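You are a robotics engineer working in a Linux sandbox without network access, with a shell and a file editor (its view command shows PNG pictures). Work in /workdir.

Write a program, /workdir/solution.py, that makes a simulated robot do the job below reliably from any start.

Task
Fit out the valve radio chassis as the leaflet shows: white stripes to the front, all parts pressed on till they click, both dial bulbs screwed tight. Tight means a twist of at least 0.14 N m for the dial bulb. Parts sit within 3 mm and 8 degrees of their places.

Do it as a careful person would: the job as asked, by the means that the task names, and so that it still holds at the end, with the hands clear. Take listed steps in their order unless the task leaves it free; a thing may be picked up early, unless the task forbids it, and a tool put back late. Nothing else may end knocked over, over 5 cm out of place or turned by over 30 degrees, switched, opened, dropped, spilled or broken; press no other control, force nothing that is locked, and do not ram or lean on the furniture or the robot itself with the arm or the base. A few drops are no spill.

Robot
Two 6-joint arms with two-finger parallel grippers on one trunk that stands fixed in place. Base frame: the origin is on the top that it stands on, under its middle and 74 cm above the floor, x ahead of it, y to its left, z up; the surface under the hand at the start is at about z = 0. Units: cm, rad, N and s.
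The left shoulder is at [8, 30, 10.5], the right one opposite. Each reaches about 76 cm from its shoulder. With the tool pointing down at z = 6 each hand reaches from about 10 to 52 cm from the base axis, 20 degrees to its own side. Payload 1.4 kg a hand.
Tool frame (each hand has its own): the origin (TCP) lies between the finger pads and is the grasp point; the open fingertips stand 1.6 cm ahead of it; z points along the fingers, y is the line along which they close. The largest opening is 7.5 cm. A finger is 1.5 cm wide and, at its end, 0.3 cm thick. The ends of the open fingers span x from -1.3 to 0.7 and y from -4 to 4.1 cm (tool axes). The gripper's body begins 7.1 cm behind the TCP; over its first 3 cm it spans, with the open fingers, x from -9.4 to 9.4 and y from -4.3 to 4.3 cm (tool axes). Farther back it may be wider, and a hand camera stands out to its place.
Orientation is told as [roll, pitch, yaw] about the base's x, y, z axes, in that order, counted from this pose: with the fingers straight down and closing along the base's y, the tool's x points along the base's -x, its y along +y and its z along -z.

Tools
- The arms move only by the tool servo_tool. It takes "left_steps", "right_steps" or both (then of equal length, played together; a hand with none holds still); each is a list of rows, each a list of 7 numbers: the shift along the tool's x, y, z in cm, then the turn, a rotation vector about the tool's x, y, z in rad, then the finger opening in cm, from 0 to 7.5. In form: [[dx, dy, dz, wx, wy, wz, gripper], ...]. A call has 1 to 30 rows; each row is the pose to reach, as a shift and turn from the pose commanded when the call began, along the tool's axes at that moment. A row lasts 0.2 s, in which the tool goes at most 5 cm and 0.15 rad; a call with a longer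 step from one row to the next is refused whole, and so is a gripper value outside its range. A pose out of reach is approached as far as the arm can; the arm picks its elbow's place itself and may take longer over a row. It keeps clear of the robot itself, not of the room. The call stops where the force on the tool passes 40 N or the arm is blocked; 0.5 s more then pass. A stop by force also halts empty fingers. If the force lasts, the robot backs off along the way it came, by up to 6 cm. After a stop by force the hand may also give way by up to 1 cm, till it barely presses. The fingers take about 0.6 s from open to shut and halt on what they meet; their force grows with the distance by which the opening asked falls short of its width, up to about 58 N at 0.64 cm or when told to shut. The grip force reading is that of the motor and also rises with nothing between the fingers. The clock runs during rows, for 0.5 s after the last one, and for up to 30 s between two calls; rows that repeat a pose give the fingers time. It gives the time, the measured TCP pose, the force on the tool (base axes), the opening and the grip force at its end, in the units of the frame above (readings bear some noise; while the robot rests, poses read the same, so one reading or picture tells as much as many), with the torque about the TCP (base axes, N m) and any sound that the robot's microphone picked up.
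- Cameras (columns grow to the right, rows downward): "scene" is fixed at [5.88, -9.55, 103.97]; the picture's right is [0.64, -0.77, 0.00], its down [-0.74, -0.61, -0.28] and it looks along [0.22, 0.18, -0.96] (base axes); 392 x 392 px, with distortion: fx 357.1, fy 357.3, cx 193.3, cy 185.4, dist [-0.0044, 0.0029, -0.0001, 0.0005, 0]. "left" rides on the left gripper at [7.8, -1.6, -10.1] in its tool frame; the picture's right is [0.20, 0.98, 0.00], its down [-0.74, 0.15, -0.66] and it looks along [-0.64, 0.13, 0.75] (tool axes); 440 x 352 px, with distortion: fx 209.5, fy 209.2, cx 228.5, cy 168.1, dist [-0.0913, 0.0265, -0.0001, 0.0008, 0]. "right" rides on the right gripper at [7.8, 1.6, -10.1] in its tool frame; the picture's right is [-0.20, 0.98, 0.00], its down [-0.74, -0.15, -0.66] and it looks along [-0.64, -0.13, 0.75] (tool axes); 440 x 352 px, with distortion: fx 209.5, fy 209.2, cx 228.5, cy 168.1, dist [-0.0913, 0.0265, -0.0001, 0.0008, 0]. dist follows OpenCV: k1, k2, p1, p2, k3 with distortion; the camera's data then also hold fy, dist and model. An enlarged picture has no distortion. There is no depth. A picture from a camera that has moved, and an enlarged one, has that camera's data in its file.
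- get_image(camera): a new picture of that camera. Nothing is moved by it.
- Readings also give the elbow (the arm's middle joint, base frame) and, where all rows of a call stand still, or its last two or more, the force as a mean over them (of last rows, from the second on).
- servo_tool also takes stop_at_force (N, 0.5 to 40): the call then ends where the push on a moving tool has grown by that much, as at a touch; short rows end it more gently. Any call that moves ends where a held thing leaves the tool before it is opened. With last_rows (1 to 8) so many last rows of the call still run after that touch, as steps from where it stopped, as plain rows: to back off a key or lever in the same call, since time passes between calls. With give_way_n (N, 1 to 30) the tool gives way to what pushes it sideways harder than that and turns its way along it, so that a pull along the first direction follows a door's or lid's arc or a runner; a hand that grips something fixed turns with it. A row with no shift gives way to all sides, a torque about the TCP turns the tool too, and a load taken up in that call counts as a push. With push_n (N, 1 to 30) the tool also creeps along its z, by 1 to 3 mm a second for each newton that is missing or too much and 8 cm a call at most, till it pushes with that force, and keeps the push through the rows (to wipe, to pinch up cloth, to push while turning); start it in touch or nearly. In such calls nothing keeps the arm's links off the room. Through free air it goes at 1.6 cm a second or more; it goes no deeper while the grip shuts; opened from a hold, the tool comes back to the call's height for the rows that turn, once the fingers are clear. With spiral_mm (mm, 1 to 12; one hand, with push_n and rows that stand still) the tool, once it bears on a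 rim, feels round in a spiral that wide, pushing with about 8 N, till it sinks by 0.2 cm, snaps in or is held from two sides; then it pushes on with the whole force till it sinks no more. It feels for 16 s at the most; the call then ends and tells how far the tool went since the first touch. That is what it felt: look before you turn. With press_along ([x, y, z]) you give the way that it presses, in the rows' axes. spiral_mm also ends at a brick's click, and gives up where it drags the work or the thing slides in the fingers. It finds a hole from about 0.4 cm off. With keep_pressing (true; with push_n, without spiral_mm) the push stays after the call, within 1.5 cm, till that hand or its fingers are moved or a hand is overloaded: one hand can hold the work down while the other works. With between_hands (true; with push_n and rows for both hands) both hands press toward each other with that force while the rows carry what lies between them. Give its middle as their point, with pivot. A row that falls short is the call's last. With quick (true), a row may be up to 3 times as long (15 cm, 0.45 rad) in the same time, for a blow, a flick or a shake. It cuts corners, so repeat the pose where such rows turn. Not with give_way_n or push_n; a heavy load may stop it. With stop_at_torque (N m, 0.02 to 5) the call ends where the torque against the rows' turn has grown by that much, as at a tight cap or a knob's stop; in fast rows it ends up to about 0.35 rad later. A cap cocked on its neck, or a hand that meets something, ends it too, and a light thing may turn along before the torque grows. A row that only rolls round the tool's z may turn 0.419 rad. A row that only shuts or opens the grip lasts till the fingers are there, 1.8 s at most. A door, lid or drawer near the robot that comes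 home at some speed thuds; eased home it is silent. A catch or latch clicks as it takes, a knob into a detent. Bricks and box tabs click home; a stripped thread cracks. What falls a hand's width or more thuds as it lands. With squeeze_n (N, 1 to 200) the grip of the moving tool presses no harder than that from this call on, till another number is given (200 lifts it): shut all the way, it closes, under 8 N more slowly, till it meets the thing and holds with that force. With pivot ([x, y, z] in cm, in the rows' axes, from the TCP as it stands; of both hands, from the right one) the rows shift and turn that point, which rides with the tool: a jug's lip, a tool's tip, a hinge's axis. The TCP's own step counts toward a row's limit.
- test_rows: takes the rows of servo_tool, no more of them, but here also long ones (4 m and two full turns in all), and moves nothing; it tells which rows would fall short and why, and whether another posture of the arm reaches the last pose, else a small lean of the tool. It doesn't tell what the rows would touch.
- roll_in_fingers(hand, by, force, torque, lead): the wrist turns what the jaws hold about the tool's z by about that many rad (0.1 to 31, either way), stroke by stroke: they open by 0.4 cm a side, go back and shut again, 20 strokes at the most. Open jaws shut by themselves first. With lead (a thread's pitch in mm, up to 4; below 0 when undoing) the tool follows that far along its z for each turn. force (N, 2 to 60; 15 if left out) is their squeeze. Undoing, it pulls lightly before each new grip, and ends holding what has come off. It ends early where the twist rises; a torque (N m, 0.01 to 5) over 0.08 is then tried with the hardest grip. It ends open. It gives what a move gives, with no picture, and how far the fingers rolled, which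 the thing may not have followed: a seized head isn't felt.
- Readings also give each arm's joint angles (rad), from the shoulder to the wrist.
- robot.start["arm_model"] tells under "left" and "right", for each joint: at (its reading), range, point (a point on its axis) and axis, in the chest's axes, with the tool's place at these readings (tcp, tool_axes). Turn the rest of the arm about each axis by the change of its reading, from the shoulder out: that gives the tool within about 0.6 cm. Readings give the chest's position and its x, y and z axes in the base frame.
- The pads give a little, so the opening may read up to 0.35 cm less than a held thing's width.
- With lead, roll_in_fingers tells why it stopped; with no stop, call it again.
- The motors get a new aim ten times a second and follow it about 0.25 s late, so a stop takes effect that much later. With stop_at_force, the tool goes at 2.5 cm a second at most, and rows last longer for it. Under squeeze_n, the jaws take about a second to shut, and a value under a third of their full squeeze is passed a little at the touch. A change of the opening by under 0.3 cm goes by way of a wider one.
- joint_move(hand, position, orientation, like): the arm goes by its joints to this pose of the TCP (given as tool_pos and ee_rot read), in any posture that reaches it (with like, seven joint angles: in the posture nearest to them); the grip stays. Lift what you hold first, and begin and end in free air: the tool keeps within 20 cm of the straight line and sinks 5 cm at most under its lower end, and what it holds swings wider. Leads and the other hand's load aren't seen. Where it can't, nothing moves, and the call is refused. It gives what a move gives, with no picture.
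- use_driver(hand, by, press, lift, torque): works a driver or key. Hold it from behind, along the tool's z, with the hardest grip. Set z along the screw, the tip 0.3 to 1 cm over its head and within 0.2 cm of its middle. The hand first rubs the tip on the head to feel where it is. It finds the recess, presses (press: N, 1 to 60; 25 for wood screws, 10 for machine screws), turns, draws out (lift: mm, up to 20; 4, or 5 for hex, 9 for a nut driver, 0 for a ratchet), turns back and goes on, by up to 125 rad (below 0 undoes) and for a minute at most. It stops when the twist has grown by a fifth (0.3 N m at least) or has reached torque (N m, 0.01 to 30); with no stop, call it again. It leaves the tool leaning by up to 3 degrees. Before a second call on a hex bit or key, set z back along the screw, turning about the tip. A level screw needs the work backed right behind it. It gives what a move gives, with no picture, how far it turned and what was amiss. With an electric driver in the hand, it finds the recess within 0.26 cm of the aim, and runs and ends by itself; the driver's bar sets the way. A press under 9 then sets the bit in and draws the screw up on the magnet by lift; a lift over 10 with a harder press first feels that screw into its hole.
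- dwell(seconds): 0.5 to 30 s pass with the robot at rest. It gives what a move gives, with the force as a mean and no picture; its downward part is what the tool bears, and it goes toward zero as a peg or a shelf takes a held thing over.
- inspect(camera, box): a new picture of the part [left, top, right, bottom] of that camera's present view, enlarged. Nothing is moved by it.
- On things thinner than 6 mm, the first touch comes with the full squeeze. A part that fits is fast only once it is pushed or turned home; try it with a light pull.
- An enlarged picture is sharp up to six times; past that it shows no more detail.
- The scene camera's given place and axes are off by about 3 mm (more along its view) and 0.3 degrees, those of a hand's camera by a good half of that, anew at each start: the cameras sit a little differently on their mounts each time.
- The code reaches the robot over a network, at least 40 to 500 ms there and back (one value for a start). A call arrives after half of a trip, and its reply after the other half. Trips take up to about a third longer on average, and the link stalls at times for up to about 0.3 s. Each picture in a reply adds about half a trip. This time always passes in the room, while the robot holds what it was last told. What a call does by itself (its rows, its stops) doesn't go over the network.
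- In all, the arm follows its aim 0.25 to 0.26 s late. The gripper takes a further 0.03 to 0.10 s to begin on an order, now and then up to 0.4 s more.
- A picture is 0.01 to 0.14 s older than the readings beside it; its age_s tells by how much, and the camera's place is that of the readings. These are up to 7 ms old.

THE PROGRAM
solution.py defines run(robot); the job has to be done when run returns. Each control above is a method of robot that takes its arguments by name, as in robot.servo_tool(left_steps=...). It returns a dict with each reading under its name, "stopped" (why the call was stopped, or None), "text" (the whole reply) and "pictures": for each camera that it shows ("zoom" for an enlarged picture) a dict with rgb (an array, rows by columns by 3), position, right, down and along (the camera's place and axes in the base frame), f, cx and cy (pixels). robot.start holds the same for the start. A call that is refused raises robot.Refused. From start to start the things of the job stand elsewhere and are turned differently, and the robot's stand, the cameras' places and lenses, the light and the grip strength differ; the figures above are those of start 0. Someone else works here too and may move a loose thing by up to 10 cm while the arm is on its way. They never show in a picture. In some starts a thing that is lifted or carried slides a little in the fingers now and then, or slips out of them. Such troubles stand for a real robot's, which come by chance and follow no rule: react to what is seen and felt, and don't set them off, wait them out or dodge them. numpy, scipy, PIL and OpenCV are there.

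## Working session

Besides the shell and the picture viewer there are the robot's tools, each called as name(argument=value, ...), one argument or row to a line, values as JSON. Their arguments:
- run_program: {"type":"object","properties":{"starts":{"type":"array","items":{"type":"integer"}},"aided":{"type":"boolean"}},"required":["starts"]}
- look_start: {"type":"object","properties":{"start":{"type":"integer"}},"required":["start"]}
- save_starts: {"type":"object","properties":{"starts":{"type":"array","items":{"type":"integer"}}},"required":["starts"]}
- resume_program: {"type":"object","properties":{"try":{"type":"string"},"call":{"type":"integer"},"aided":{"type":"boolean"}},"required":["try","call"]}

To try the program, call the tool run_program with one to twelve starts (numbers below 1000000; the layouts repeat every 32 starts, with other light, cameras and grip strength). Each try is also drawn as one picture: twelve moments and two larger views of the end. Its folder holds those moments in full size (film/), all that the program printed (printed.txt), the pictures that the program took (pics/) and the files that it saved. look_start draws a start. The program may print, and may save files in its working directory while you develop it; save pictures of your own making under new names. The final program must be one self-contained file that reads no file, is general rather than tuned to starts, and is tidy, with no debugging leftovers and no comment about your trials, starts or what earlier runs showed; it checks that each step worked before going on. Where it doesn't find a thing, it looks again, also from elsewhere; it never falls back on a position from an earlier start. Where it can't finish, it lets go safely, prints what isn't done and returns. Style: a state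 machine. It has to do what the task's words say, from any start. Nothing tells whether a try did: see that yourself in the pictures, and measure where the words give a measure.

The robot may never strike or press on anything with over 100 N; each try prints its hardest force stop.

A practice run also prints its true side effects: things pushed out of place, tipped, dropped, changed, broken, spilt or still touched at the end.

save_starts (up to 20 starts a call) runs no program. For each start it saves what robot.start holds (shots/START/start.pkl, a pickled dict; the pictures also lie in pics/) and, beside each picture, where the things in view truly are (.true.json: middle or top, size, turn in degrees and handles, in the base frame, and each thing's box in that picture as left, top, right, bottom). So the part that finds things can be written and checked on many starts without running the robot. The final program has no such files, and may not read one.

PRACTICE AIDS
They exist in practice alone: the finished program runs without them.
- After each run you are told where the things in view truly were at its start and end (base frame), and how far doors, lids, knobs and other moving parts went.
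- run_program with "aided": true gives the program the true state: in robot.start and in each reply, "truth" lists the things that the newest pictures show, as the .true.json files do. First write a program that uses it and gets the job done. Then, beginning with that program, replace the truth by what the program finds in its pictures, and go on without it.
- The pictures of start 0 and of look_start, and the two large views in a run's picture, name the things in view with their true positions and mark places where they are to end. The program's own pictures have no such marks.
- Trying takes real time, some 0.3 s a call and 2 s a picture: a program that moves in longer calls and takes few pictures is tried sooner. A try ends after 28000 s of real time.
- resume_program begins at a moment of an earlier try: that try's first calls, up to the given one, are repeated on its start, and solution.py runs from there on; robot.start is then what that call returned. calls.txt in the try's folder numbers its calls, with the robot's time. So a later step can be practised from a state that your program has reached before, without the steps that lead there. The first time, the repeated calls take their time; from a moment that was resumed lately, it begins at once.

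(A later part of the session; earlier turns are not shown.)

```bash
cd /workdir; cat src/a_geom.py src/d_arm.py
```

```text
from enum import Enum
from functools import lru_cache

import numpy as np
import cv2
from scipy.sparse.csgraph import dijkstra
from scipy.spatial import ConvexHull
from scipy.spatial.transform import Rotation

EX, EY, EZ = np.eye(3)
TOOL_DOWN = np.diag([-1.0, 1.0, -1.0])


def unit(v):
    return v / np.maximum(np.linalg.norm(v, axis=-1, keepdims=True), 1e-12)


def wrap(a):
    return (a + np.pi) % (2 * np.pi) - np.pi


def rot(v):
    return Rotation.from_rotvec(np.array(v, float)).as_matrix()


def rotvec(R):
    return Rotation.from_matrix(R).as_rotvec()


def rot_z(a):
    return rot(np.multiply.outer(a, EZ))


def rot_y(a):
    return rot(np.multiply.outer(a, EY))


def circle(count):
    return rot_z(np.arange(count) * 2 * np.pi / count)[:, :, 0]


def grid(x0, x1, y0, y1, step, z=0.0):
    x, y = np.meshgrid(np.arange(x0, x1 + 1e-6, step), np.arange(y0, y1 + 1e-6, step))
    return np.c_[x.ravel(), y.ravel(), np.full(x.size, z)]


def pose(R=np.eye(3), p=(0, 0, 0)):
    R, p = np.asarray(R, float), np.asarray(p, float)
    T = np.zeros(np.broadcast_shapes(R.shape[:-2], p.shape[:-1]) + (4, 4))
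    T[..., :3, :3], T[..., :3, 3], T[..., 3, 3] = R, p, 1
    return T


def inv(T):
    R = np.swapaxes(T[..., :3, :3], -1, -2)
    return pose(R, -(R @ T[..., :3, 3:])[..., 0])


def apply(T, points):
    """Moves points by a pose; many poses give a row of points for each."""
    if T.ndim > 2:
        return np.atleast_2d(points) @ np.swapaxes(T[..., :3, :3], -1, -2) + T[..., None, :3, 3]
    return np.asarray(points, float) @ T[:3, :3].T + T[:3, 3]


def shifted(T, d):
    return pose(T[..., :3, :3], T[..., :3, 3] + d)


def blend(A, B, s):
    s = np.asarray(s, float)[..., None]
    return pose(rot(s * rotvec(B[:3, :3] @ A[:3, :3].T)) @ A[:3, :3], A[:3, 3] + s * (B[:3, 3] - A[:3, 3]))


def apart(A, B):
    """Distance and angle between two poses."""
    return np.linalg.norm(A[:3, 3] - B[:3, 3]), np.linalg.norm(rotvec(A[:3, :3] @ B[:3, :3].T))


# ---------------------------------------------------------------- arm kinematics
# Joints are counted alike for both arms: swing, shoulder, elbow, wrist pitch, wrist yaw, roll.
SHOULDER_OUT, SHOULDER_Z, UPPER_ARM, FOREARM, FOREARM_BEND = 2.0, 10.5, 26.4, 25.224, 0.2402
WRIST_LINK, HAND_LENGTH, HAND_OFFSET = 7.406, 16.625, 4.40
JOINT_LOW = np.array([-2.58, -1.536, 0.035, -1.536, -1.536, -2.059])
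JOINT_HIGH = np.array([2.58, 2.059, 3.054, 1.536, 1.536, 2.059])
ARM_BASE = {"left": np.array([6.0, 30.0, 0.0]), "right": np.array([6.0, -30.0, 0.0])}


def joints_from_reading(side, angles):
    s = -1.0 if side == "left" else 1.0
    return np.array([s * angles[0], angles[1], angles[3], angles[4], s * (angles[5] - np.pi / 2), s * angles[6]])


def arm_chain(side, q):
    """Tool pose, and a point and the axis of every joint, for joint angles of any leading shape."""
    q = np.asarray(q, float)
    c, s = np.cos(q[..., :1]), np.sin(q[..., :1])
    out, across = c * EX + s * EY, c * EY - s * EX

    def in_plane(a):
        return np.sin(a) * out + np.cos(a) * EZ

    pitch = np.cumsum(q[..., 1:4], axis=-1)
    shoulder = ARM_BASE[side] + SHOULDER_OUT * out + SHOULDER_Z * EZ
    elbow = shoulder + UPPER_ARM * in_plane(pitch[..., :1])
    wrist = elbow + FOREARM * in_plane(pitch[..., 1:2] - FOREARM_BEND)
    ahead, under = in_plane(pitch[..., 2:]), in_plane(pitch[..., 2:] + np.pi / 2)
    centre = wrist + WRIST_LINK * ahead
    z = np.cos(q[..., 4:5]) * ahead + np.sin(q[..., 4:5]) * np.cross(under, ahead)
    x = np.cos(q[..., 5:]) * under + np.sin(q[..., 5:]) * np.cross(z, under)
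    T = pose(np.stack([x, np.cross(z, x), z], -1), centre + HAND_LENGTH * z + HAND_OFFSET * x)
    zero = np.zeros_like(out)
    return (T, np.stack([zero + ARM_BASE[side], shoulder, elbow, wrist, centre, centre], -2),
            np.stack([zero + EZ, across, across, across, under, z], -2))


def forward(side, q):
    return arm_chain(side, q)[0]


def inverse(side, T):
    """Joint angles for tool poses, and how far the arm is from stretched or folded (below 0: out of reach)."""
    x, z = T[..., :3, 0], T[..., :3, 2]
    centre = T[..., :3, 3] - HAND_LENGTH * z - HAND_OFFSET * x - ARM_BASE[side]
    swing = np.arctan2(centre[..., 1], centre[..., 0])
    c, s = np.cos(swing)[..., None], np.sin(swing)[..., None]
    out, across = c * EX + s * EY, c * EY - s * EX
    pitch = np.arctan2((z * out).sum(-1), z[..., 2]) % (2 * np.pi)
    yaw = -np.arcsin(np.clip((z * across).sum(-1), -1, 1))
    under = np.cos(pitch)[..., None] * out - np.sin(pitch)[..., None] * EZ
    roll = np.arctan2((x * np.cross(z, under)).sum(-1), (x * under).sum(-1))
    radius = np.hypot(centre[..., 0], centre[..., 1])
    r = radius - SHOULDER_OUT - WRIST_LINK * np.sin(pitch)
    h = centre[..., 2] - SHOULDER_Z - WRIST_LINK * np.cos(pitch)
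    cosine = (r * r + h * h - UPPER_ARM ** 2 - FOREARM ** 2) / (2 * UPPER_ARM * FOREARM)
    bend = np.arccos(np.clip(cosine, -1, 1))
    shoulder = np.arctan2(r, h) - np.arctan2(FOREARM * np.sin(bend), UPPER_ARM + FOREARM * np.cos(bend))
    elbow = bend + FOREARM_BEND
    q = np.stack([swing, shoulder, elbow, pitch - shoulder - elbow, yaw, roll], -1)
    return q, np.minimum(bend - 0.25, (radius - 5.0) / 20)


def jacobian(side, q, point=None):
    """Shift (cm) of a point on the tool and turn (rad) of the tool, in base axes, for each joint."""
    T, points, axes = arm_chain(side, q)
    point = T[:3, 3] if point is None else point
    return np.vstack([np.cross(axes, point - points).T, axes.T])


def pose_from_reading(side, reply):
    R = Rotation.from_euler("xyz", reply[side + "_ee_rot"]).as_matrix() @ TOOL_DOWN
    return pose(R, reply[side + "_tool_pos"])


# ---------------------------------------------------------------- keeping clear of things
class Room:
    """Boxes and cylinders over the table, to be kept clear of."""

    def __init__(self, bulk):
        self.poses = np.array([T for T, _, _ in bulk], np.float32)
        self.halves = np.array([half for _, half, _ in bulk], np.float32)
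        self.round = np.array([is_round for _, _, is_round in bulk])
        self.extent = (np.abs(self.poses[:, :3, :3]) @ self.halves[:, :, None])[:, :, 0]

    def clearance(self, balls, most=3.0):
        """For balls (x, y, z, radius) of any leading shape: the room around each, up to so much."""
        flat = balls.reshape(-1, 4).astype(np.float32).T.copy()
        gaps = np.minimum(flat[2] - flat[3], most)
        reach = flat[3] + most
        low, high = flat[:3] - reach, flat[:3] + reach
        starts, ends = self.poses[:, :3, 3] - self.extent, self.poses[:, :3, 3] + self.extent
        for k in np.flatnonzero((starts < high.max(1, initial=-999)).all(1) & (ends > low.min(1, initial=999)).all(1)):
            near = np.flatnonzero(((starts[k, :, None] < high) & (ends[k, :, None] > low)).all(0))
            out = np.abs(self.poses[k, :3, :3].T @ (flat[:3, near] - self.poses[k, :3, 3:]))
            if self.round[k]:
                out = np.array([np.hypot(out[0], out[1]), out[2]]) - self.halves[k, 1:, None]
            else:
                out -= self.halves[k, :, None]
            distance = np.linalg.norm(np.maximum(out, 0), axis=0) + np.minimum(out.max(0), 0)
            gaps[near] = np.minimum(gaps[near], distance - flat[3, near])
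        return gaps.reshape(balls.shape[:-1])


def finger_balls():
    """One finger as balls; y counts outwards from its inner face."""
    balls = []
    for z, radius, count in ((1.42, 0.2, 3), (0.75, 0.32, 3), (-0.15, 0.48, 3), (-1.25, 0.68, 3), (-2.6, 0.95, 3)):
        for x in np.linspace(0.6 - 0.8 * radius, z - 2.15 + 1.2 * radius, count):
            balls.append((x, radius, z, radius))
    return np.array(balls + [(x, 1.35, z, 1.4) for x, z in ((-0.6, -4.6), (-2.8, -4.6), (-5.0, -4.9), (-0.6, -6.4), (-8.0, -7.0))])


FINGER_BALLS = finger_balls()
TIP_BALLS = 18
BODY_BALLS = np.array([(x, y, -8.3, 1.6) for x in (-0.8, -4.4, -7.9) for y in (-2.9, 0, 2.9)]
                      + [(-4.4, 0, -11.5, 3.4), (-7.6, 0, -10.3, 2.1), (-4.4, 0, -16.6, 4.3)])
CAMERA_BALLS = np.array([(8.4, 1.7, -10.7, 2.2), (5.2, 1.1, -11.2, 1.3), (2.2, 0.6, -11.4, 1.3)])
GUARDED_BALLS = np.array([(x, side * y, z, r) for side in (1, -1) for x, y, z, r in (
    (0, 3.9, 1.4, 0.05), (-0.6, 5.1, -4.6, 1.1), (-5, 5.1, -4.9, 0.85), (-8, 5.1, -7, 1.1), (-0.8, 2.9, -8.3, 1.15), (-7.9, 2.9, -8.3, 1.0))]
    + [(-4.4, 0, -11.5, 2.5), (-4.4, 0, -16.6, 2.4), (8.4, 1.7, -10.7, 0.9), (4, 0.9, -11.3, 0.65)])
CAMERA_MOUNT = {"left": pose(rot((-0.599, -0.488, 1.303)), (7.758, -1.606, -9.998)),
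                "right": pose(rot((-0.515, -0.633, 1.690)), (7.762, 1.607, -10.069))}
FIELD = np.linspace(-1.4, 1.4, 57)
NO_LOAD = np.zeros((0, 4))


def fingers_at(opening):
    finger = FINGER_BALLS + np.multiply.outer(np.divide(opening, 2), [0, 1, 0, 0])[..., None, :]
    return np.stack([finger, finger * (1, -1, 1, 1)], -2).reshape(finger.shape[:-2] + (2 * len(FINGER_BALLS), 4))


def moved_balls(T, balls):
    centres = apply(T, balls[..., :3])
    return np.concatenate([centres, np.broadcast_to(balls[..., 3:], centres.shape[:-1] + (1,))], -1)


def from_line(points, start, end):
    """Distances of rows of points from the lines between two points."""
    start, span = start[..., None, :], (end - start)[..., None, :]
    share = np.clip(((points - start) * span).sum(-1) / (span * span).sum(-1), 0, 1)
    return np.linalg.norm(points - start - share[..., None] * span, axis=-1)


def guard_gap(side, q):
    """About how far the hand is from where the robot itself stops it short of its trunk, the arm's base or the upper arm."""
    T, points, axes = arm_chain(side, q)
    base, shoulder, elbow, wrist, centre = (points[..., k, :] for k in range(5))
    hand = apply(T, GUARDED_BALLS[:, :3] * (1, -1 if side == "left" else 1, 1))
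    hand = np.concatenate([hand, np.stack([centre - 4.0 * axes[..., 4, :], wrist], -2)], -2)
    back = 0.73 * np.cross(unit(elbow - shoulder), axes[..., 1, :])
    out = np.maximum(np.abs(hand - ARM_BASE[side] - 0.85 * EX) - (1.05, 8.45, 4.65), 0)
    gaps = [from_line(hand, 0 * EZ, 6.2 * EZ) - 4.9, from_line(hand, base, base + 10 * EZ) - 5.25,
            np.linalg.norm(out, axis=-1) - 2.7, from_line(hand, shoulder + back, elbow + back) - 5.7]
    return (np.min(gaps, 0) - np.r_[GUARDED_BALLS[:, 3], 3.5, 4.45]).min(-1)


def dense(path, step=0.03):
    """A path of joint angles with no joint going farther than so much from point to point."""
    path = np.asarray(path)
    counts = np.maximum(np.ceil(np.abs(np.diff(path[:, :6], axis=0)).max(1) / step), 1).astype(int)
    return np.vstack([a + (b - a) * np.arange(n)[:, None] / n for a, b, n in zip(path, path[1:], counts)] + [path[-1]])


def gripper_solids(opening):
    """What the gripper hides from its own camera, with a little to spare."""
    corners = np.array([(0.75, -0.12, 1.75), (-0.7, -0.12, 1.75), (0.75, 0.5, 1.75), (-0.7, 0.5, 1.75),
                        (0.85, -0.05, -5.6), (0.85, 3.0, -5.6), (-7.9, -0.05, -5.6), (-7.9, 3.0, -5.6)])
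    fingers = [hull_planes((corners + (0, opening / 2, 0)) * (1, side, 1)) for side in (1, -1)]
    return Solids(fingers + [box_planes((-9.6, -6.5, -16), (1.0, 6.5, -5.5))])


# ---------------------------------------------------------------- one arm
STIFFNESS = np.array([80.0, 80.0, 80.0, 10.0, 10.0, 10.0])
FRICTION = np.array([5.0, 10.0, 9.0, 8.0, 7.0, 8.0]) * 1e-3
JOINT_COSTS = np.array([1.0, 1.0, 0.8, 0.6, 0.6, 0.4])
# How far the hand may truly lie from its readings, in six groups of six: the joints' zeros, their sag under the
# hand's weight, their errors that change with their angles, the stand, the camera's mount, and the rest.
ERROR_SIZES = np.array([(0.015, 0.03, 0.04, 0.045, 0.035, 0.035), (0.001, 0.03, 0.04, 0.045, 0.02, 0.005),
                        (0.005, 0.05, 0.015, 0.01, 0.01, 0.003), (1.3, 0.8, 0.5, 0.01, 0.01, 0.02),
                        (0.12, 0.12, 0.15, 0.004, 0.004, 0.004), (0.045, 0.045, 0.045, 0.002, 0.002, 0.002)]).ravel()
JOINTS, STAND, MOUNT, REST = slice(0, 18), slice(18, 24), slice(24, 30), slice(30, 36)


class Mishap(Exception):
    """A move ended otherwise than it was meant to."""


class Arm:
    """Moves one arm, and learns from its camera where its hand truly is."""

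    def __init__(self, robot, side):
        self.robot, self.side = robot, side
        self.errors, self.doubt, self.snapped = np.zeros(36), np.diag(ERROR_SIZES ** 2), False
        self.parking = np.array([1.1 if side == "left" else -1.0, -0.5, 1.5, 1.0, 0, 0])
        self.read(robot.start)
        self.aim, self.aim_known = self.joints.copy(), False
        self.opening, self.last_look, self.troubles = 7.5, self.joints, []
        self.lens, self.gain = View(robot.start["pictures"][side]), np.ones(3, np.float32)
        self.fixed_balls = np.vstack([BODY_BALLS, CAMERA_BALLS * (1, -1 if side == "left" else 1, 1, 1)])
        self.field = self.free_field()
        q = np.random.default_rng(0).uniform((-2.3, -0.9, 0.3, 0.4, -0.9, -1.9), (2.3, 1.0, 2.7, 1.48, 0.9, 1.9), (14000, 6))
        T = forward(side, q)
        self.lookouts = q[(np.abs(T[:, 2, 3] - 24) < 9) & (T[:, 2, 2] < -0.6) & (T[:, 0, 3] > 0)]
        self.novelty = np.ones(len(self.lookouts))

    def read(self, reply):
        q = joints_from_reading(self.side, reply[self.side + "_joint angles"])
        weights = np.repeat([100.0, 1500.0], 3)
        gap = difference(pose_from_reading(self.side, reply), forward(self.side, q)) * weights
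        rows = np.vstack([jacobian(self.side, q) * weights[:, None], 2000 * np.eye(6)])
        self.joints = q + np.linalg.lstsq(rows, np.r_[gap, np.zeros(6)], rcond=None)[0]
        self.width = reply[self.side + "_gripper_width"]
        self.force = np.array(reply.get(self.side + "_mean force", reply[self.side + "_force"]))
        self.twist = reply[self.side + "_torque"][2]
        self.snapped |= any(line.startswith("heard") and ("snap" in line or "click" in line) for line in reply["text"].splitlines())
        return reply

    def parked(self):
        return np.abs(self.joints - self.parking).max() < 0.1

    # where the hand is
    def error_terms(self, q):
        T, points, axes = arm_chain(self.side, q)
        levers = T[..., None, :3, 3] - 12 * T[..., None, :3, 2] - 4 * T[..., None, :3, 0] - points
        return np.stack([np.ones_like(q), (levers[..., 0] * axes[..., 1] - levers[..., 1] * axes[..., 0]) / 30, np.cos(q) - 0.7], -2)

    def joint_errors(self, q):
        return (self.errors[JOINTS].reshape(3, 6) * self.error_terms(q)).sum(-2)

    def ends(self):
        base, stand, mount, rest = pose(p=ARM_BASE[self.side]), self.errors[STAND], self.errors[MOUNT], self.errors[REST]
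        return nudged(base, stand) @ inv(base), nudged(np.eye(4), mount + rest)

    def hand(self, q=None):
        q = self.joints if q is None else q
        before, after = self.ends()
        return before @ forward(self.side, q + self.joint_errors(q)) @ after

    def solve(self, T):
        """The readings at which the hand truly has these poses, and how far they are inside its reach."""
        before, after = self.ends()
        true, margin = inverse(self.side, inv(before) @ T @ inv(after))
        q = true - self.joint_errors(true - self.joint_errors(true))
        return q, np.minimum(margin, np.minimum(q - JOINT_LOW, JOINT_HIGH - q).min(-1))

    def sensitivity(self, point):
        """How the errors shift and turn the hand, told about a point in the room."""
        T, J = self.hand(), jacobian(self.side, self.joints, point)
        own = lever(point - T[:3, 3]) @ np.kron(np.eye(2), T[:3, :3])
        return np.hstack([J * term for term in self.error_terms(self.joints)] + [lever(point - ARM_BASE[self.side]), own, own])

    def uncertainty(self, point):
        G = self.sensitivity(point)
        return G @ self.doubt @ G.T

    def learn(self, fit, T, own=np.zeros((6, 6))):
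        """Takes in that a thing at T, give or take its own covariance, was seen as the fit tells. Gives its likeliest pose."""
        G = -self.sensitivity(T[:3, 3])
        before = G @ self.doubt @ G.T + own
        weight, step = np.linalg.inv(before), difference(fit.T, T)
        gain = self.doubt @ G.T @ weight
        self.errors = self.errors + gain @ step
        self.doubt = self.doubt - gain @ (before - np.linalg.inv(weight + fit.information)) @ gain.T
        return nudged(T, own @ weight @ step)

    def distrust(self, share):
        """Gives up a share of what was learnt."""
        self.doubt = self.doubt + share * (np.diag(ERROR_SIZES ** 2) - self.doubt)

    def forget_locals(self):
        kept = np.ones(36)
        kept[REST] = 0.9 * np.exp(-np.abs(self.joints - self.last_look).sum() / 0.5)
        fresh = (1 - kept ** 2) * ERROR_SIZES ** 2
        fresh[STAND] += np.array([0.015, 0.015, 0, 0, 0, 0.0003]) ** 2
        self.errors, self.doubt = self.errors * kept, self.doubt * np.outer(kept, kept) + np.diag(fresh)
        self.last_look = self.joints

    # pictures
    def look(self, points=None, size=None):
        """A picture, enlarged on some points with so much around them if they are given."""
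        self.forget_locals()
        if points is None:
            picture = self.robot.get_image(camera=self.side)["pictures"][self.side]
        else:
            pixels, depth = self.aimed(self.lens).project(np.atleast_2d(points))
            rim = size * self.lens.focal[0] / np.maximum(depth, 3.0)[:, None]
            low, high, whole = (pixels - rim).min(0), (pixels + rim).max(0), self.lens.size
            span = whole * np.clip(((high - low) / whole).max(), 0.17, 0.99)
            corner = np.clip((low + high - span) / 2, 0, whole - span - 1)
            picture = self.robot.inspect(camera=self.side, box=[int(v) for v in (*corner, *(corner + span))])["pictures"]["zoom"]
        return self.aimed(View(picture))

    def aimed(self, view):
        T = self.hand()
        view.camera, view.blockers, view.gain = T @ CAMERA_MOUNT[self.side], gripper_solids(self.width).at(T), self.gain
        return view

    def sight(self, q, spots, near):
        """How well the camera would show spots (point and normal) from each posture, from 0 to 1."""
        cameras, spots = (self.hand(q) @ CAMERA_MOUNT[self.side]).astype(np.float32), spots.astype(np.float32)
        rays = spots[:, :3] - cameras[:, None, :3, 3]
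        local, distance = rays @ cameras[:, :3, :3], np.linalg.norm(rays, axis=-1)
        cells = (local[..., :2] / np.maximum(local[..., 2:], 0.1) + FIELD[-1]) / (FIELD[1] - FIELD[0])
        cells = np.clip(cells + 0.5, 0, len(FIELD) - 1).astype(np.int16)
        facing = np.clip(-(rays * spots[:, 3:6]).sum(-1) / distance / 0.4 - 0.85, 0, 1)
        return self.field[cells[..., 1], cells[..., 0]] * np.minimum(near / distance, 1) ** 2 * facing

    def free_field(self):
        """The directions in which the camera sees past the open fingers."""
        view = self.aimed(self.lens)
        points = apply(view.camera, 30 * np.stack(np.broadcast_arrays(FIELD, FIELD[:, None], 1.0), -1).reshape(-1, 3))
        free = view.shows(points, 10).reshape(len(FIELD), -1).astype(np.uint8)
        return np.clip((cv2.distanceTransform(free, cv2.DIST_L2, 3) - 1) / 3.5, 0, 1) ** 0.7

    # room taken up
    def balls(self, q, opening, load=NO_LOAD, T=None):
        """The hand, what it holds and the arm as balls; the fingertips come first."""
        T = self.hand(q) if T is None else T
        _, points, axes = arm_chain(self.side, q)
        links = [points[..., 4, :] - 4.0 * axes[..., 4, :], points[..., 3, :]]
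        links += [points[..., 3, :] + s * (points[..., 2, :] - points[..., 3, :]) for s in (0.25, 0.5, 0.75, 1.0)]
        links = np.stack(links, -2)
        links = np.concatenate([links, np.full(links.shape[:-1] + (1,), 5.0)], -1)
        return np.concatenate([moved_balls(T, fingers_at(opening)), moved_balls(T, np.vstack([self.fixed_balls, load])), links], -2)

    def clearance(self, room, q, opening, load=NO_LOAD, T=None):
        """The room around each ball, and last that which the robot's own guard may still grant."""
        balls = self.balls(q, opening, load, T)
        gaps = room.clearance(balls)
        if len(load):
            points, held = arm_chain(self.side, q)[1], slice(-6 - len(load), -6)
            for a, b, radius in ((0, 1, 4.6), (1, 2, 3.7)):
                distance = from_line(balls[..., held, :3], points[..., a, :], points[..., b, :])
                gaps[..., held] = np.minimum(gaps[..., held], distance - load[:, 3] - radius)
        return np.concatenate([gaps, guard_gap(self.side, q)[..., None] + 0.4], -1)

    def allowed(self, q):
        """Whether the robot's own guard lets the arm have these joint angles. Where that is in doubt, the robot is asked."""
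        if guard_gap(self.side, q) > 1.0:
            return True
        way = [self.aim] + [np.r_[end[0], -0.6, 1.6, 1.3, end[4:]] for end in (self.aim, q)] + [q]
        aims = np.vstack([np.linspace(a, b, 11)[1:] for a, b in zip(way, way[1:])])
        return "30 (row" not in self.robot.test_rows(**self.rows(aims))["text"]

    def shyness(self, q):
        """A cost for postures like those in which something has gone wrong."""
        return sum(2.5 * np.exp(-(((q - other) * JOINT_COSTS) ** 2).sum(-1) / 0.04) for other in self.troubles)

    def bulk(self, q):
        """This arm as something for the other one to keep clear of."""
        points = arm_chain(self.side, q)[1]
        upper = [np.r_[points[1] + s * (points[2] - points[1]), 5.0] for s in (0, 0.25, 0.5, 0.75)]
        balls = np.vstack([self.balls(q, 7.5)[2 * len(FINGER_BALLS) - 8:], upper, np.r_[self.hand(q)[:3, 3], 4.0]])
        return [post_at(x, y, r + 2, z - r - 2, z + r + 2) for x, y, z, r in balls] + [post_at(*points[0, :2], 7.0, 0, 12)]

    # moving
    def rows(self, aims):
        steps = inv(forward(self.side, self.aim)) @ forward(self.side, aims)
        turns = rotvec(steps[:, :3, :3])
        for before, turn in zip(turns, turns[1:]):
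            if before @ turn < -4:
                turn -= 2 * np.pi * unit(turn)
        return {self.side + "_steps": np.c_[steps[:, :3, 3], turns, np.full(len(steps), self.opening)].tolist()}

    def play(self, aims, opening=None, **options):
        """Sends joint aims as rows."""
        self.opening = self.opening if opening is None else float(np.clip(opening, 0, 7.5))
        aims = np.clip(np.atleast_2d(aims), JOINT_LOW + 0.002, JOINT_HIGH - 0.002)
        for first in range(0, len(aims), 30):
            reply = self.read(self.robot.servo_tool(**self.rows(aims[first:first + 30]), **options))
            self.aim = aims[first:first + 30][-1]
            if reply["stopped"] or "out of reach" in reply["text"]:
                self.aim, self.aim_known = self.joints.copy(), False
                raise Mishap(reply["stopped"] or "the arm fell short")

    def follow(self, path, speed=1.0, opening=None, rest=0, **options):
        """Goes from the present aim through the joint aims of a path, starting and ending gently."""
        path = np.vstack([self.aim, np.clip(path, JOINT_LOW + 0.002, JOINT_HIGH - 0.002)])
        path = dense(np.c_[path, np.r_[np.ravel(speed)[0], np.broadcast_to(speed, len(path) - 1)]])
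        path, speed = path[:, :6], path[1:, 6]
        T = forward(self.side, path)
        shifts = np.linalg.norm(np.diff(T[:, :3, 3], axis=0), axis=1)
        turns = np.linalg.norm(rotvec(T[1:, :3, :3] @ np.swapaxes(T[:-1, :3, :3], 1, 2)), axis=1)
        lengths = np.max([shifts / 4.7, turns / 0.14, np.abs(np.diff(path, axis=0)).max(1) / 0.2], axis=0) / speed
        marks = np.r_[0, np.cumsum(lengths + 1e-9)]
        count = int(np.ceil(marks[-1] + min(marks[-1], 2.0)))
        pace = np.minimum(np.minimum(np.arange(1, count + 1), np.arange(count, 0, -1)) / 3, 1.0)
        pace = pace if marks[-1] <= pace.sum() else np.ones(count)
        times = np.cumsum(pace) / pace.sum() * marks[-1]
        aims = np.array([np.interp(times, marks, column) for column in path.T]).T
        self.play(np.vstack([aims] + [aims[-1]] * rest), opening, **options)

    def renew_aim(self):
        """In free air: makes the robot's aim and the one reckoned with here the same again."""
        q = np.clip(self.joints, JOINT_LOW + 0.03, JOINT_HIGH - 0.03)
        T = forward(self.side, q)
        angles = Rotation.from_matrix(T[:3, :3] @ TOOL_DOWN).as_euler("xyz")
        try:
            self.read(self.robot.joint_move(hand=self.side, position=T[:3, 3].tolist(), orientation=angles.tolist()))
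        except self.robot.Refused:
            return
        self.aim, self.aim_known = q, True

    def miss(self, q, point):
        """How far a point that rides with the hand, and the hand's turn, are from where they would be at q."""
        gap = jacobian(self.side, self.joints, point) @ (q - self.joints)
        return np.linalg.norm(gap[:3]), np.linalg.norm(gap[3:])

    def settle(self, T, point=None, within=0.1, tries=4):
        """Works off what friction leaves between the hand and a pose close by."""
        q = self.solve(T)[0]
        point = T[:3, 3] if point is None else point
        for _ in range(tries):
            shift, turn = self.miss(q, point)
            if shift < within and turn < 0.2 * within:
                return
            lead = np.clip(self.aim - self.joints - 0.3 * (q - self.joints), -3 * FRICTION, 3 * FRICTION)
            self.follow([q + np.where(np.abs(q - self.joints) > 2 * FRICTION, 0.8 * FRICTION * np.sign(q - self.joints), lead)], 0.6)

    def leading(self, path, pushes, point):
        """Aims that lead a path of readings by the joints' friction and by pushes downwards."""
        lead, aims = np.clip(self.aim - self.joints, -1.5 * FRICTION, 1.5 * FRICTION), []
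        for before, q, push in zip(path, path[1:], pushes):
            lead = lead + (FRICTION * np.sign(q - before) - lead) * np.clip(np.abs(q - before) / 0.002 - 0.3, 0, 0.6)
            aims.append(q + lead + self.give(q, point, push))
        return aims

    def glide(self, path, speed, push=0.0, point=None, rest=0):
        """Follows a path of readings closely, with a push downwards that grows along it."""
        self.follow(self.leading(path, push * np.linspace(0, 1, len(path))[1:] ** 2, point), speed, rest=rest)

    def trace(self, path, push, point):
        """Follows a path of readings closely, a row to each point, pushing downwards all the way."""
        self.play(self.leading(path, np.full(len(path), push), point))

    def give(self, q, point, push):
        """How far the soft joints give way when a point on the hand pushes down so hard."""
        return jacobian(self.side, q, point)[2] * -push / 100 / STIFFNESS

    def grip(self, opening, squeeze=200):
        self.play([self.aim] * 3, opening, squeeze_n=squeeze)
```

```bash
cd /workdir; cat src/e_paths.py src/g_plan.py
```

```text
# ---------------------------------------------------------------- ways through the room
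TRAVEL_GAP, TRAVEL_HEIGHT = 1.5, 6.0


def ladder(arm, q, pivot):
    """Joint angles that raise a point of the hand step by step, the hand leaning out as little as its wrist and body allow."""
    T = arm.hand(q)
    point = apply(T, pivot)
    out = np.array([np.cos(q[0]), np.sin(q[0]), 0])
    leans, shifts = (g.ravel() for g in np.meshgrid(np.arange(0, 1.3, 0.03), [0, 1.5, 4, 8, -1.5, -4, -8]))
    leaning = pose(rot(np.outer(leans, np.cross(out, EZ))), point + np.outer(shifts, out)) @ shifted(T, -point)
    rungs, guard = [q], guard_gap(arm.side, q)
    for height in np.arange(1.0, 25.0, 1.5):
        options, margins = arm.solve(shifted(leaning, height * EZ))
        good = np.flatnonzero((margins > 0.02) & (np.abs(options - rungs[-1]).max(1) < 0.6))
        if not len(good):
            break
        tight = np.maximum(min(guard + 0.1 * height - 0.3, 1.2) - guard_gap(arm.side, options[good]), 0)
        rungs.append(options[good[np.argmin((leans + 0.15 * np.abs(shifts))[good] + tight)]])
    return np.array(rungs)


def way_out(arm, room, q, opening):
    """The rungs that raise the hand from around a thing till it is clear, open or shut; and the least room on the way."""
    rungs = ladder(arm, q, np.zeros(3))
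    narrow, shut, wide = (arm.clearance(room, rungs, width).min(-1) for width in (opening, 0.0, 7.5))
    clear = np.minimum(np.minimum(shut, wide), 1.2)
    best = np.argmax(clear - 0.05 * np.arange(len(clear)))
    count = max(best + 1, 3)
    return rungs[:count], min(narrow[1:count].min(initial=9), clear[best] - 0.45)


def route(arm, room, goal, opening, load=NO_LOAD):
    """A clear path of joint angles from where the arm is to a goal, with a speed for each point; None if there is none."""
    def gaps(path):
        return arm.clearance(room, path, opening, load).min(-1)

    def lowest(path):
        balls = arm.balls(path, opening, load)
        return (balls[..., 2] - balls[..., 3]).min(-1)

    held = moved_balls(arm.hand(), load)
    pivot = load[np.argmin(held[:, 2]), :3] if len(load) else np.zeros(3)
    up, down = ladder(arm, arm.joints, pivot), ladder(arm, goal, pivot)
    rng = np.random.default_rng(0)
    for extra in (0, 60, 200):
        shares = rng.uniform(-0.1, 1.1, (extra + 12, 6))
        shares[:12] = np.repeat(np.linspace(0, 1, 4), 3)[:, None]
        vias = arm.joints + shares * (goal - arm.joints)
        vias[:, 1:4] = np.tile([(-0.3, 1.7, 0.9), (-0.5, 1.5, 1.2), (0.1, 1.2, 0.9)], (len(vias) // 3 + 1, 1))[:len(vias)]
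        vias[12:] = np.clip(vias[12:] + rng.normal(0, 0.35, (extra, 6)), JOINT_LOW + 0.1, JOINT_HIGH - 0.1)
        nodes = np.vstack([up, down, vias])
        room_at, height = gaps(nodes), lowest(nodes)
        lengths = np.linalg.norm((nodes[:, None] - nodes) * JOINT_COSTS, axis=2)
        tools = forward(arm.side, nodes)[:, :3, 3]
        short = (np.linalg.norm(tools[:, None] - tools, axis=2) < 6) & (lengths < 0.3)
        wanted = TRAVEL_GAP if extra < 200 else 0.5
        free = (room_at >= wanted) & (height >= TRAVEL_HEIGHT)
        needs = np.where(short, np.minimum(np.minimum.outer(room_at, room_at) - 0.1, wanted), wanted)
        usable = np.outer(free, free) | (short & (needs > 0))
        for first, count in ((0, len(up)), (len(up), len(down))):
            k = np.arange(first, first + count - 1)
            needs[k, k + 1] = needs[k + 1, k] = min(room_at[first] - 0.15, 0.15)
            usable[k, k + 1] = usable[k + 1, k] = True
        lengths = np.where(usable, lengths + 0.01 + 0.3 * lengths * np.exp(-np.minimum.outer(room_at, room_at)), 0)
        checked = set()
        for _ in range(80):
            cost, previous = dijkstra(lengths, indices=len(up), return_predecessors=True)
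            if np.isinf(cost[0]):
                break
            way = [0]
            while way[-1] != len(up):
                way.append(previous[way[-1]])
            for a, b in zip(way, way[1:]):
                if (a, b) not in checked:
                    between = dense(nodes[[a, b]])
                    if gaps(between).min() < needs[a, b] or (not short[a, b] and free[a] and lowest(between).min() < TRAVEL_HEIGHT - 1):
                        lengths[a, b] = lengths[b, a] = 0
                        break
                    checked.add((a, b))
            else:
                path = dense(nodes[way])[1:]
                return path, np.clip(gaps(path) / 2.5, 0.25, 1.0)
    return None


# ---------------------------------------------------------------- how to take a part to its seat
LEANS = np.radians([0, 10, 20, 30, 40, 44, 48, 55, 70, 90, 110, 130])
FINGER_PLAY, STOP_COST = 0.9, 1.5
SLACK = np.r_[np.full(TIP_BALLS, 0.12), np.full(2 * len(FINGER_BALLS) - TIP_BALLS, 0.25), np.full(len(BODY_BALLS) + 9, 0.6), 0.15]


class Grips:
    """Tool poses on a kind of part. The exact ones come first; the rough ones only serve to fetch it from where it lies."""

    def __init__(self, kind):
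        ways = [(lean, height, back) for lean in np.r_[LEANS, -LEANS[1:]] for height in kind.heights for back in kind.backs]
        count, period = len(kind.widths), len(kind.widths) // kind.turns
        way, azimuth = np.divmod(np.arange(len(ways) * count), count)
        lean, height, back = np.array(ways)[way].T
        exact = pose(rot_z(azimuth * 2 * np.pi / count) @ rot_y(-lean) @ TOOL_DOWN, np.outer(height, EZ)) @ pose(p=np.outer(-back, EZ))
        rough, widths, openings, costs = self.rough(kind)
        self.exact = np.arange(len(exact))
        self.tools = np.concatenate([exact, rough])
        self.pinches = np.r_[np.outer(height, EZ), rough[:, :3, 3]]
        self.widths = np.r_[kind.widths[azimuth], widths]
        self.openings = np.r_[kind.widths[azimuth] + FINGER_PLAY, openings]
        self.costs = np.r_[0.3 * (back - kind.backs[0]), costs]
        # Grips that the part's symmetry makes alike share a key.
        self.keys = np.r_[way * period + azimuth % period, len(ways) * period + np.arange(len(rough))]

    @staticmethod
    def rough(kind, count=9000):
        rng = np.random.default_rng(0)
        centres, across, widths = (np.array(column)[np.arange(count) % len(column)] for column in zip(*kind.pinches))
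        across = across * rng.choice([-1, 1], (count, 1))
        tilt, skew, cant, side = (rng.uniform(-1, 1, (4, count)) * [[1.0], [0.45], [0.15 if kind.turns == 2 else 0.4], [0.3]])
        back, play = rng.uniform(0.3, 1.35, count), rng.uniform(0.5, 2.0, count)
        upright = np.stack([np.cross(across, EX), across, np.tile(EX, (count, 1))], -1)
        R = upright @ rot(np.outer(cant, EX)) @ rot_z(skew) @ rot_y(tilt)
        tools = pose(R, centres) @ pose(p=np.c_[np.zeros(count), side, -back])
        own = Room(placed(kind.bulk, pose(p=20 * EZ)))
        gaps = own.clearance(moved_balls(shifted(tools, 20 * EZ), fingers_at(widths + play))).min(-1)
        costs = 0.6 + 1.5 * np.abs(skew) + 0.4 * back + np.exp(-np.maximum(gaps, 0) / 0.2)
        return (column[gaps > 0.12] for column in (tools, widths, widths + play, costs))


grips_on = lru_cache(None)(Grips)


class Holds:
    """All the ways in which the hands can hold a part at some places with some of its grips, each with its cost."""

    def __init__(self, kind, places, among, rise, rooms):
        grips = grips_on(kind)
        ups = places[:, 2, :3].astype(np.float32)
        sideways, upward = (ups @ grips.tools[among, :3, axis].T.astype(np.float32) for axis in (1, 2))
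        level = (np.abs(sideways) < 0.2) | (among >= len(grips.exact))
        pairs = np.argwhere(level & (upward < (-0.05 if len(places) == 1 else -0.55)))
        found = [np.zeros((0, 4))]
        for number, (arm, room) in enumerate(rooms.items()):
            for chunk in np.array_split(pairs, 1 + len(pairs) // 3000):
                place, grip = chunk[:, 0], among[chunk[:, 1]]
                tools = places[place] @ grips.tools[grip]
                near = inverse(arm.side, tools)[1] > -0.2
                place, grip, tools = place[near], grip[near], tools[near]
                q, margin = arm.solve(tools)
                margin = np.minimum(margin, arm.solve(shifted(tools, rise * EZ))[1])
                place, grip, tools, q, margin = (column[margin > 0.025] for column in (place, grip, tools, q, margin))
                gap = (arm.clearance(room, q, grips.openings[grip], T=tools) - SLACK).min(-1)
                cost = (grips.costs[grip] + 0.9 * np.arccos(np.minimum(-tools[:, 2, 2], 1)) + 2 * np.abs(tools[:, 2, 1])
                        + 0.3 * np.abs(q[:, 4]) + 0.08 * np.abs(q[:, 5]) + np.exp(-margin / 0.08) + np.exp(-np.maximum(gap, -1) / 0.25)
                        + arm.shyness(q))
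                found.append(np.c_[place, grip, np.full(len(q), number), cost][gap > -0.25])
        found = np.vstack(found)
        self.place, self.grip, self.arm = found[:, :3].T.astype(int)
        self.places, self.cost = places, found[:, 3]
        self.key, self.key_count = 2 * grips.keys[self.grip] + self.arm, 2 * grips.keys.max() + 2

    def least_by_key(self, costs):
        least = np.full(self.key_count, np.inf)
        np.minimum.at(least, self.key, costs)
        return least

    def least_by_place(self, costs):
        least = np.full(len(self.places), np.inf)
        np.minimum.at(least, self.place, costs)
        return least


def free_spots(part, bench, count=14):
    """Open places on the mat, handy for both arms if may be."""
    cells = bench.cells(2.5)
    cells = cells[(bench.level(cells) == 0) & (cells[:, 0] > -3)] * (1, 1, 0)
    size = max(part.kind.radius, (part.kind.top + part.kind.tail) / 2) + 1.5
    around = cells[:, None] + np.vstack([share * size * circle(12) for share in (0, 0.5, 1)]) + 1.2 * EZ
    cells = cells[Room(bench.bulk(part)).clearance(np.dstack([around, np.zeros(around.shape[:2])])).min(1) > 0.9]
    reach = np.array([np.linalg.norm(cells - base, axis=1) for base in ARM_BASE.values()])
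    costs, spots = np.abs(reach - 34).min(0) + 0.3 * np.clip(reach.max(0) - 45, 0, 15), []
    while len(spots) < count and np.isfinite(costs.min(initial=np.inf)):
        spots.append(cells[np.argmin(costs)])
        costs[np.linalg.norm(cells - spots[-1], axis=1) < 5.5] = np.inf
    return np.array(spots).reshape(-1, 3)


def resting_places(part, bench):
    """Poses in which the part can be put down, and for each the plank in whose holes it then sits, if any."""
    kind, spots = part.kind, free_spots(part, bench)[:, None]
    turns = pose(rot_z(np.arange(6) * np.pi / 3))[:6 if kind.turns == 1 else 1]
    places = list(shifted(kind.rests(True) @ turns, spots).reshape(-1, 4, 4)) if kind.stands else []
    if not part.upright():
        places += list(shifted(kind.rests(False), spots).reshape(-1, 4, 4))
    planks, room = [None] * len(places), Room(bench.bulk(part))
    for plank in (thing for thing in bench.furniture if thing.kind is kind.holes[0]):
        for T in plank.T @ pose(p=[(x, y, BOARD_TOP) for x, y in kind.holes[1]]):
            if room.clearance(moved_balls(shifted(T, 0.4 * EZ), np.c_[kind.radius * circle(8) + EZ, np.zeros(8)])).min() > 0.3:
                places, planks = places + list(T @ turns), planks + [plank] * len(turns)
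    return np.array(places).reshape(-1, 4, 4), planks


class Plan:
    """Ways to take a part to its seat, at once or by putting it down between grips; with no seat, out of the way."""

    def __init__(self, part, seat, bench, rooms):
        self.part, self.seat, self.bench, self.rooms, self.arms = part, seat, bench, rooms, list(rooms)
        kind = part.kind
        self.grips = grips_on(kind)
        among = self.grips.exact if part.upright() else np.arange(len(self.grips.tools))
        self.starts = Holds(kind, part.T[None], among, kind.lift, rooms)
        self.seats = Holds(kind, np.reshape([] if seat is None else seat, (-1, 4, 4)), self.grips.exact, kind.rise + 0.4, rooms)
        self.stops, self.planks, self.stop_costs = None, [], None
        self.direct = bool(kind.stripe is None or part.stripe_seen)
        self.finishing = self.seats.least_by_key(self.seats.cost)
        self.costs = self.starts.cost + (self.finishing[self.starts.key] if self.direct else np.inf)
        if len(self.costs) and self.costs.min() > 3.5:
            self.costs = np.minimum(self.costs, self.starts.cost + self.weigh_stops()[self.starts.key])
        self.cost = self.costs.min(initial=np.inf)

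    def weigh_stops(self):
        """For each way of holding: the least cost of going on by way of a stop."""
        kind, (places, self.planks) = self.part.kind, resting_places(self.part, self.bench)
        among = np.union1d(self.grips.exact, self.starts.grip[np.argsort(self.starts.cost)[:30]])
        stops = self.stops = Holds(kind, places, among, kind.lift, self.rooms)
        direct = (places[stops.place, 2, 2] > 0.7) | (kind.stripe is None)
        stopping = np.full(stops.key_count, np.inf)
        for _ in range(3):
            onward = np.minimum(np.where(direct, self.finishing[stops.key], np.inf), stopping[stops.key])
            value = stops.least_by_place(stops.cost + onward) if self.seat is not None else self.nuisance(places)
            self.stop_costs = stops.cost + STOP_COST + value[stops.place]
            stopping = stops.least_by_key(self.stop_costs)
        return stopping

    def nuisance(self, places):
        """How much the part would still be in the way at these places."""
        return 20 * np.exp(-np.linalg.norm(places[:, :2, 3] - self.part.T[:2, 3], axis=1) / 4) + 2 * (places[:, 2, 2] < 0.7)

    def picks(self):
        """The best ways to take hold of the part: arm and number of the grip."""
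        order = np.argsort(self.costs)[:40]
        return [(self.arms[self.starts.arm[k]], self.starts.grip[k]) for k in order if np.isfinite(self.costs[k])]

    def goals(self, arm, grip):
        """The best poses to take the part to in this grip; each with whether it is the seat, and with its plank."""
        key, offers = 2 * self.grips.keys[grip] + self.arms.index(arm), []
        for holds in [self.seats] * self.direct + [self.stops] * (self.stops is not None):
            seated = holds is self.seats
            costs = holds.cost if seated else self.stop_costs
            for k in np.flatnonzero((holds.key == key) & np.isfinite(costs)):
                T = holds.places[holds.place[k]] @ self.grips.tools[holds.grip[k]] @ inv(self.grips.tools[grip])
                shyness = arm.shyness(arm.solve(T @ self.grips.tools[grip])[0]) if arm.troubles else 0
                offers.append((costs[k] + shyness, T, seated, None if seated else self.planks[holds.place[k]]))
        return [offer[1:] for offer in sorted(offers, key=lambda offer: offer[0])[:12]]
```

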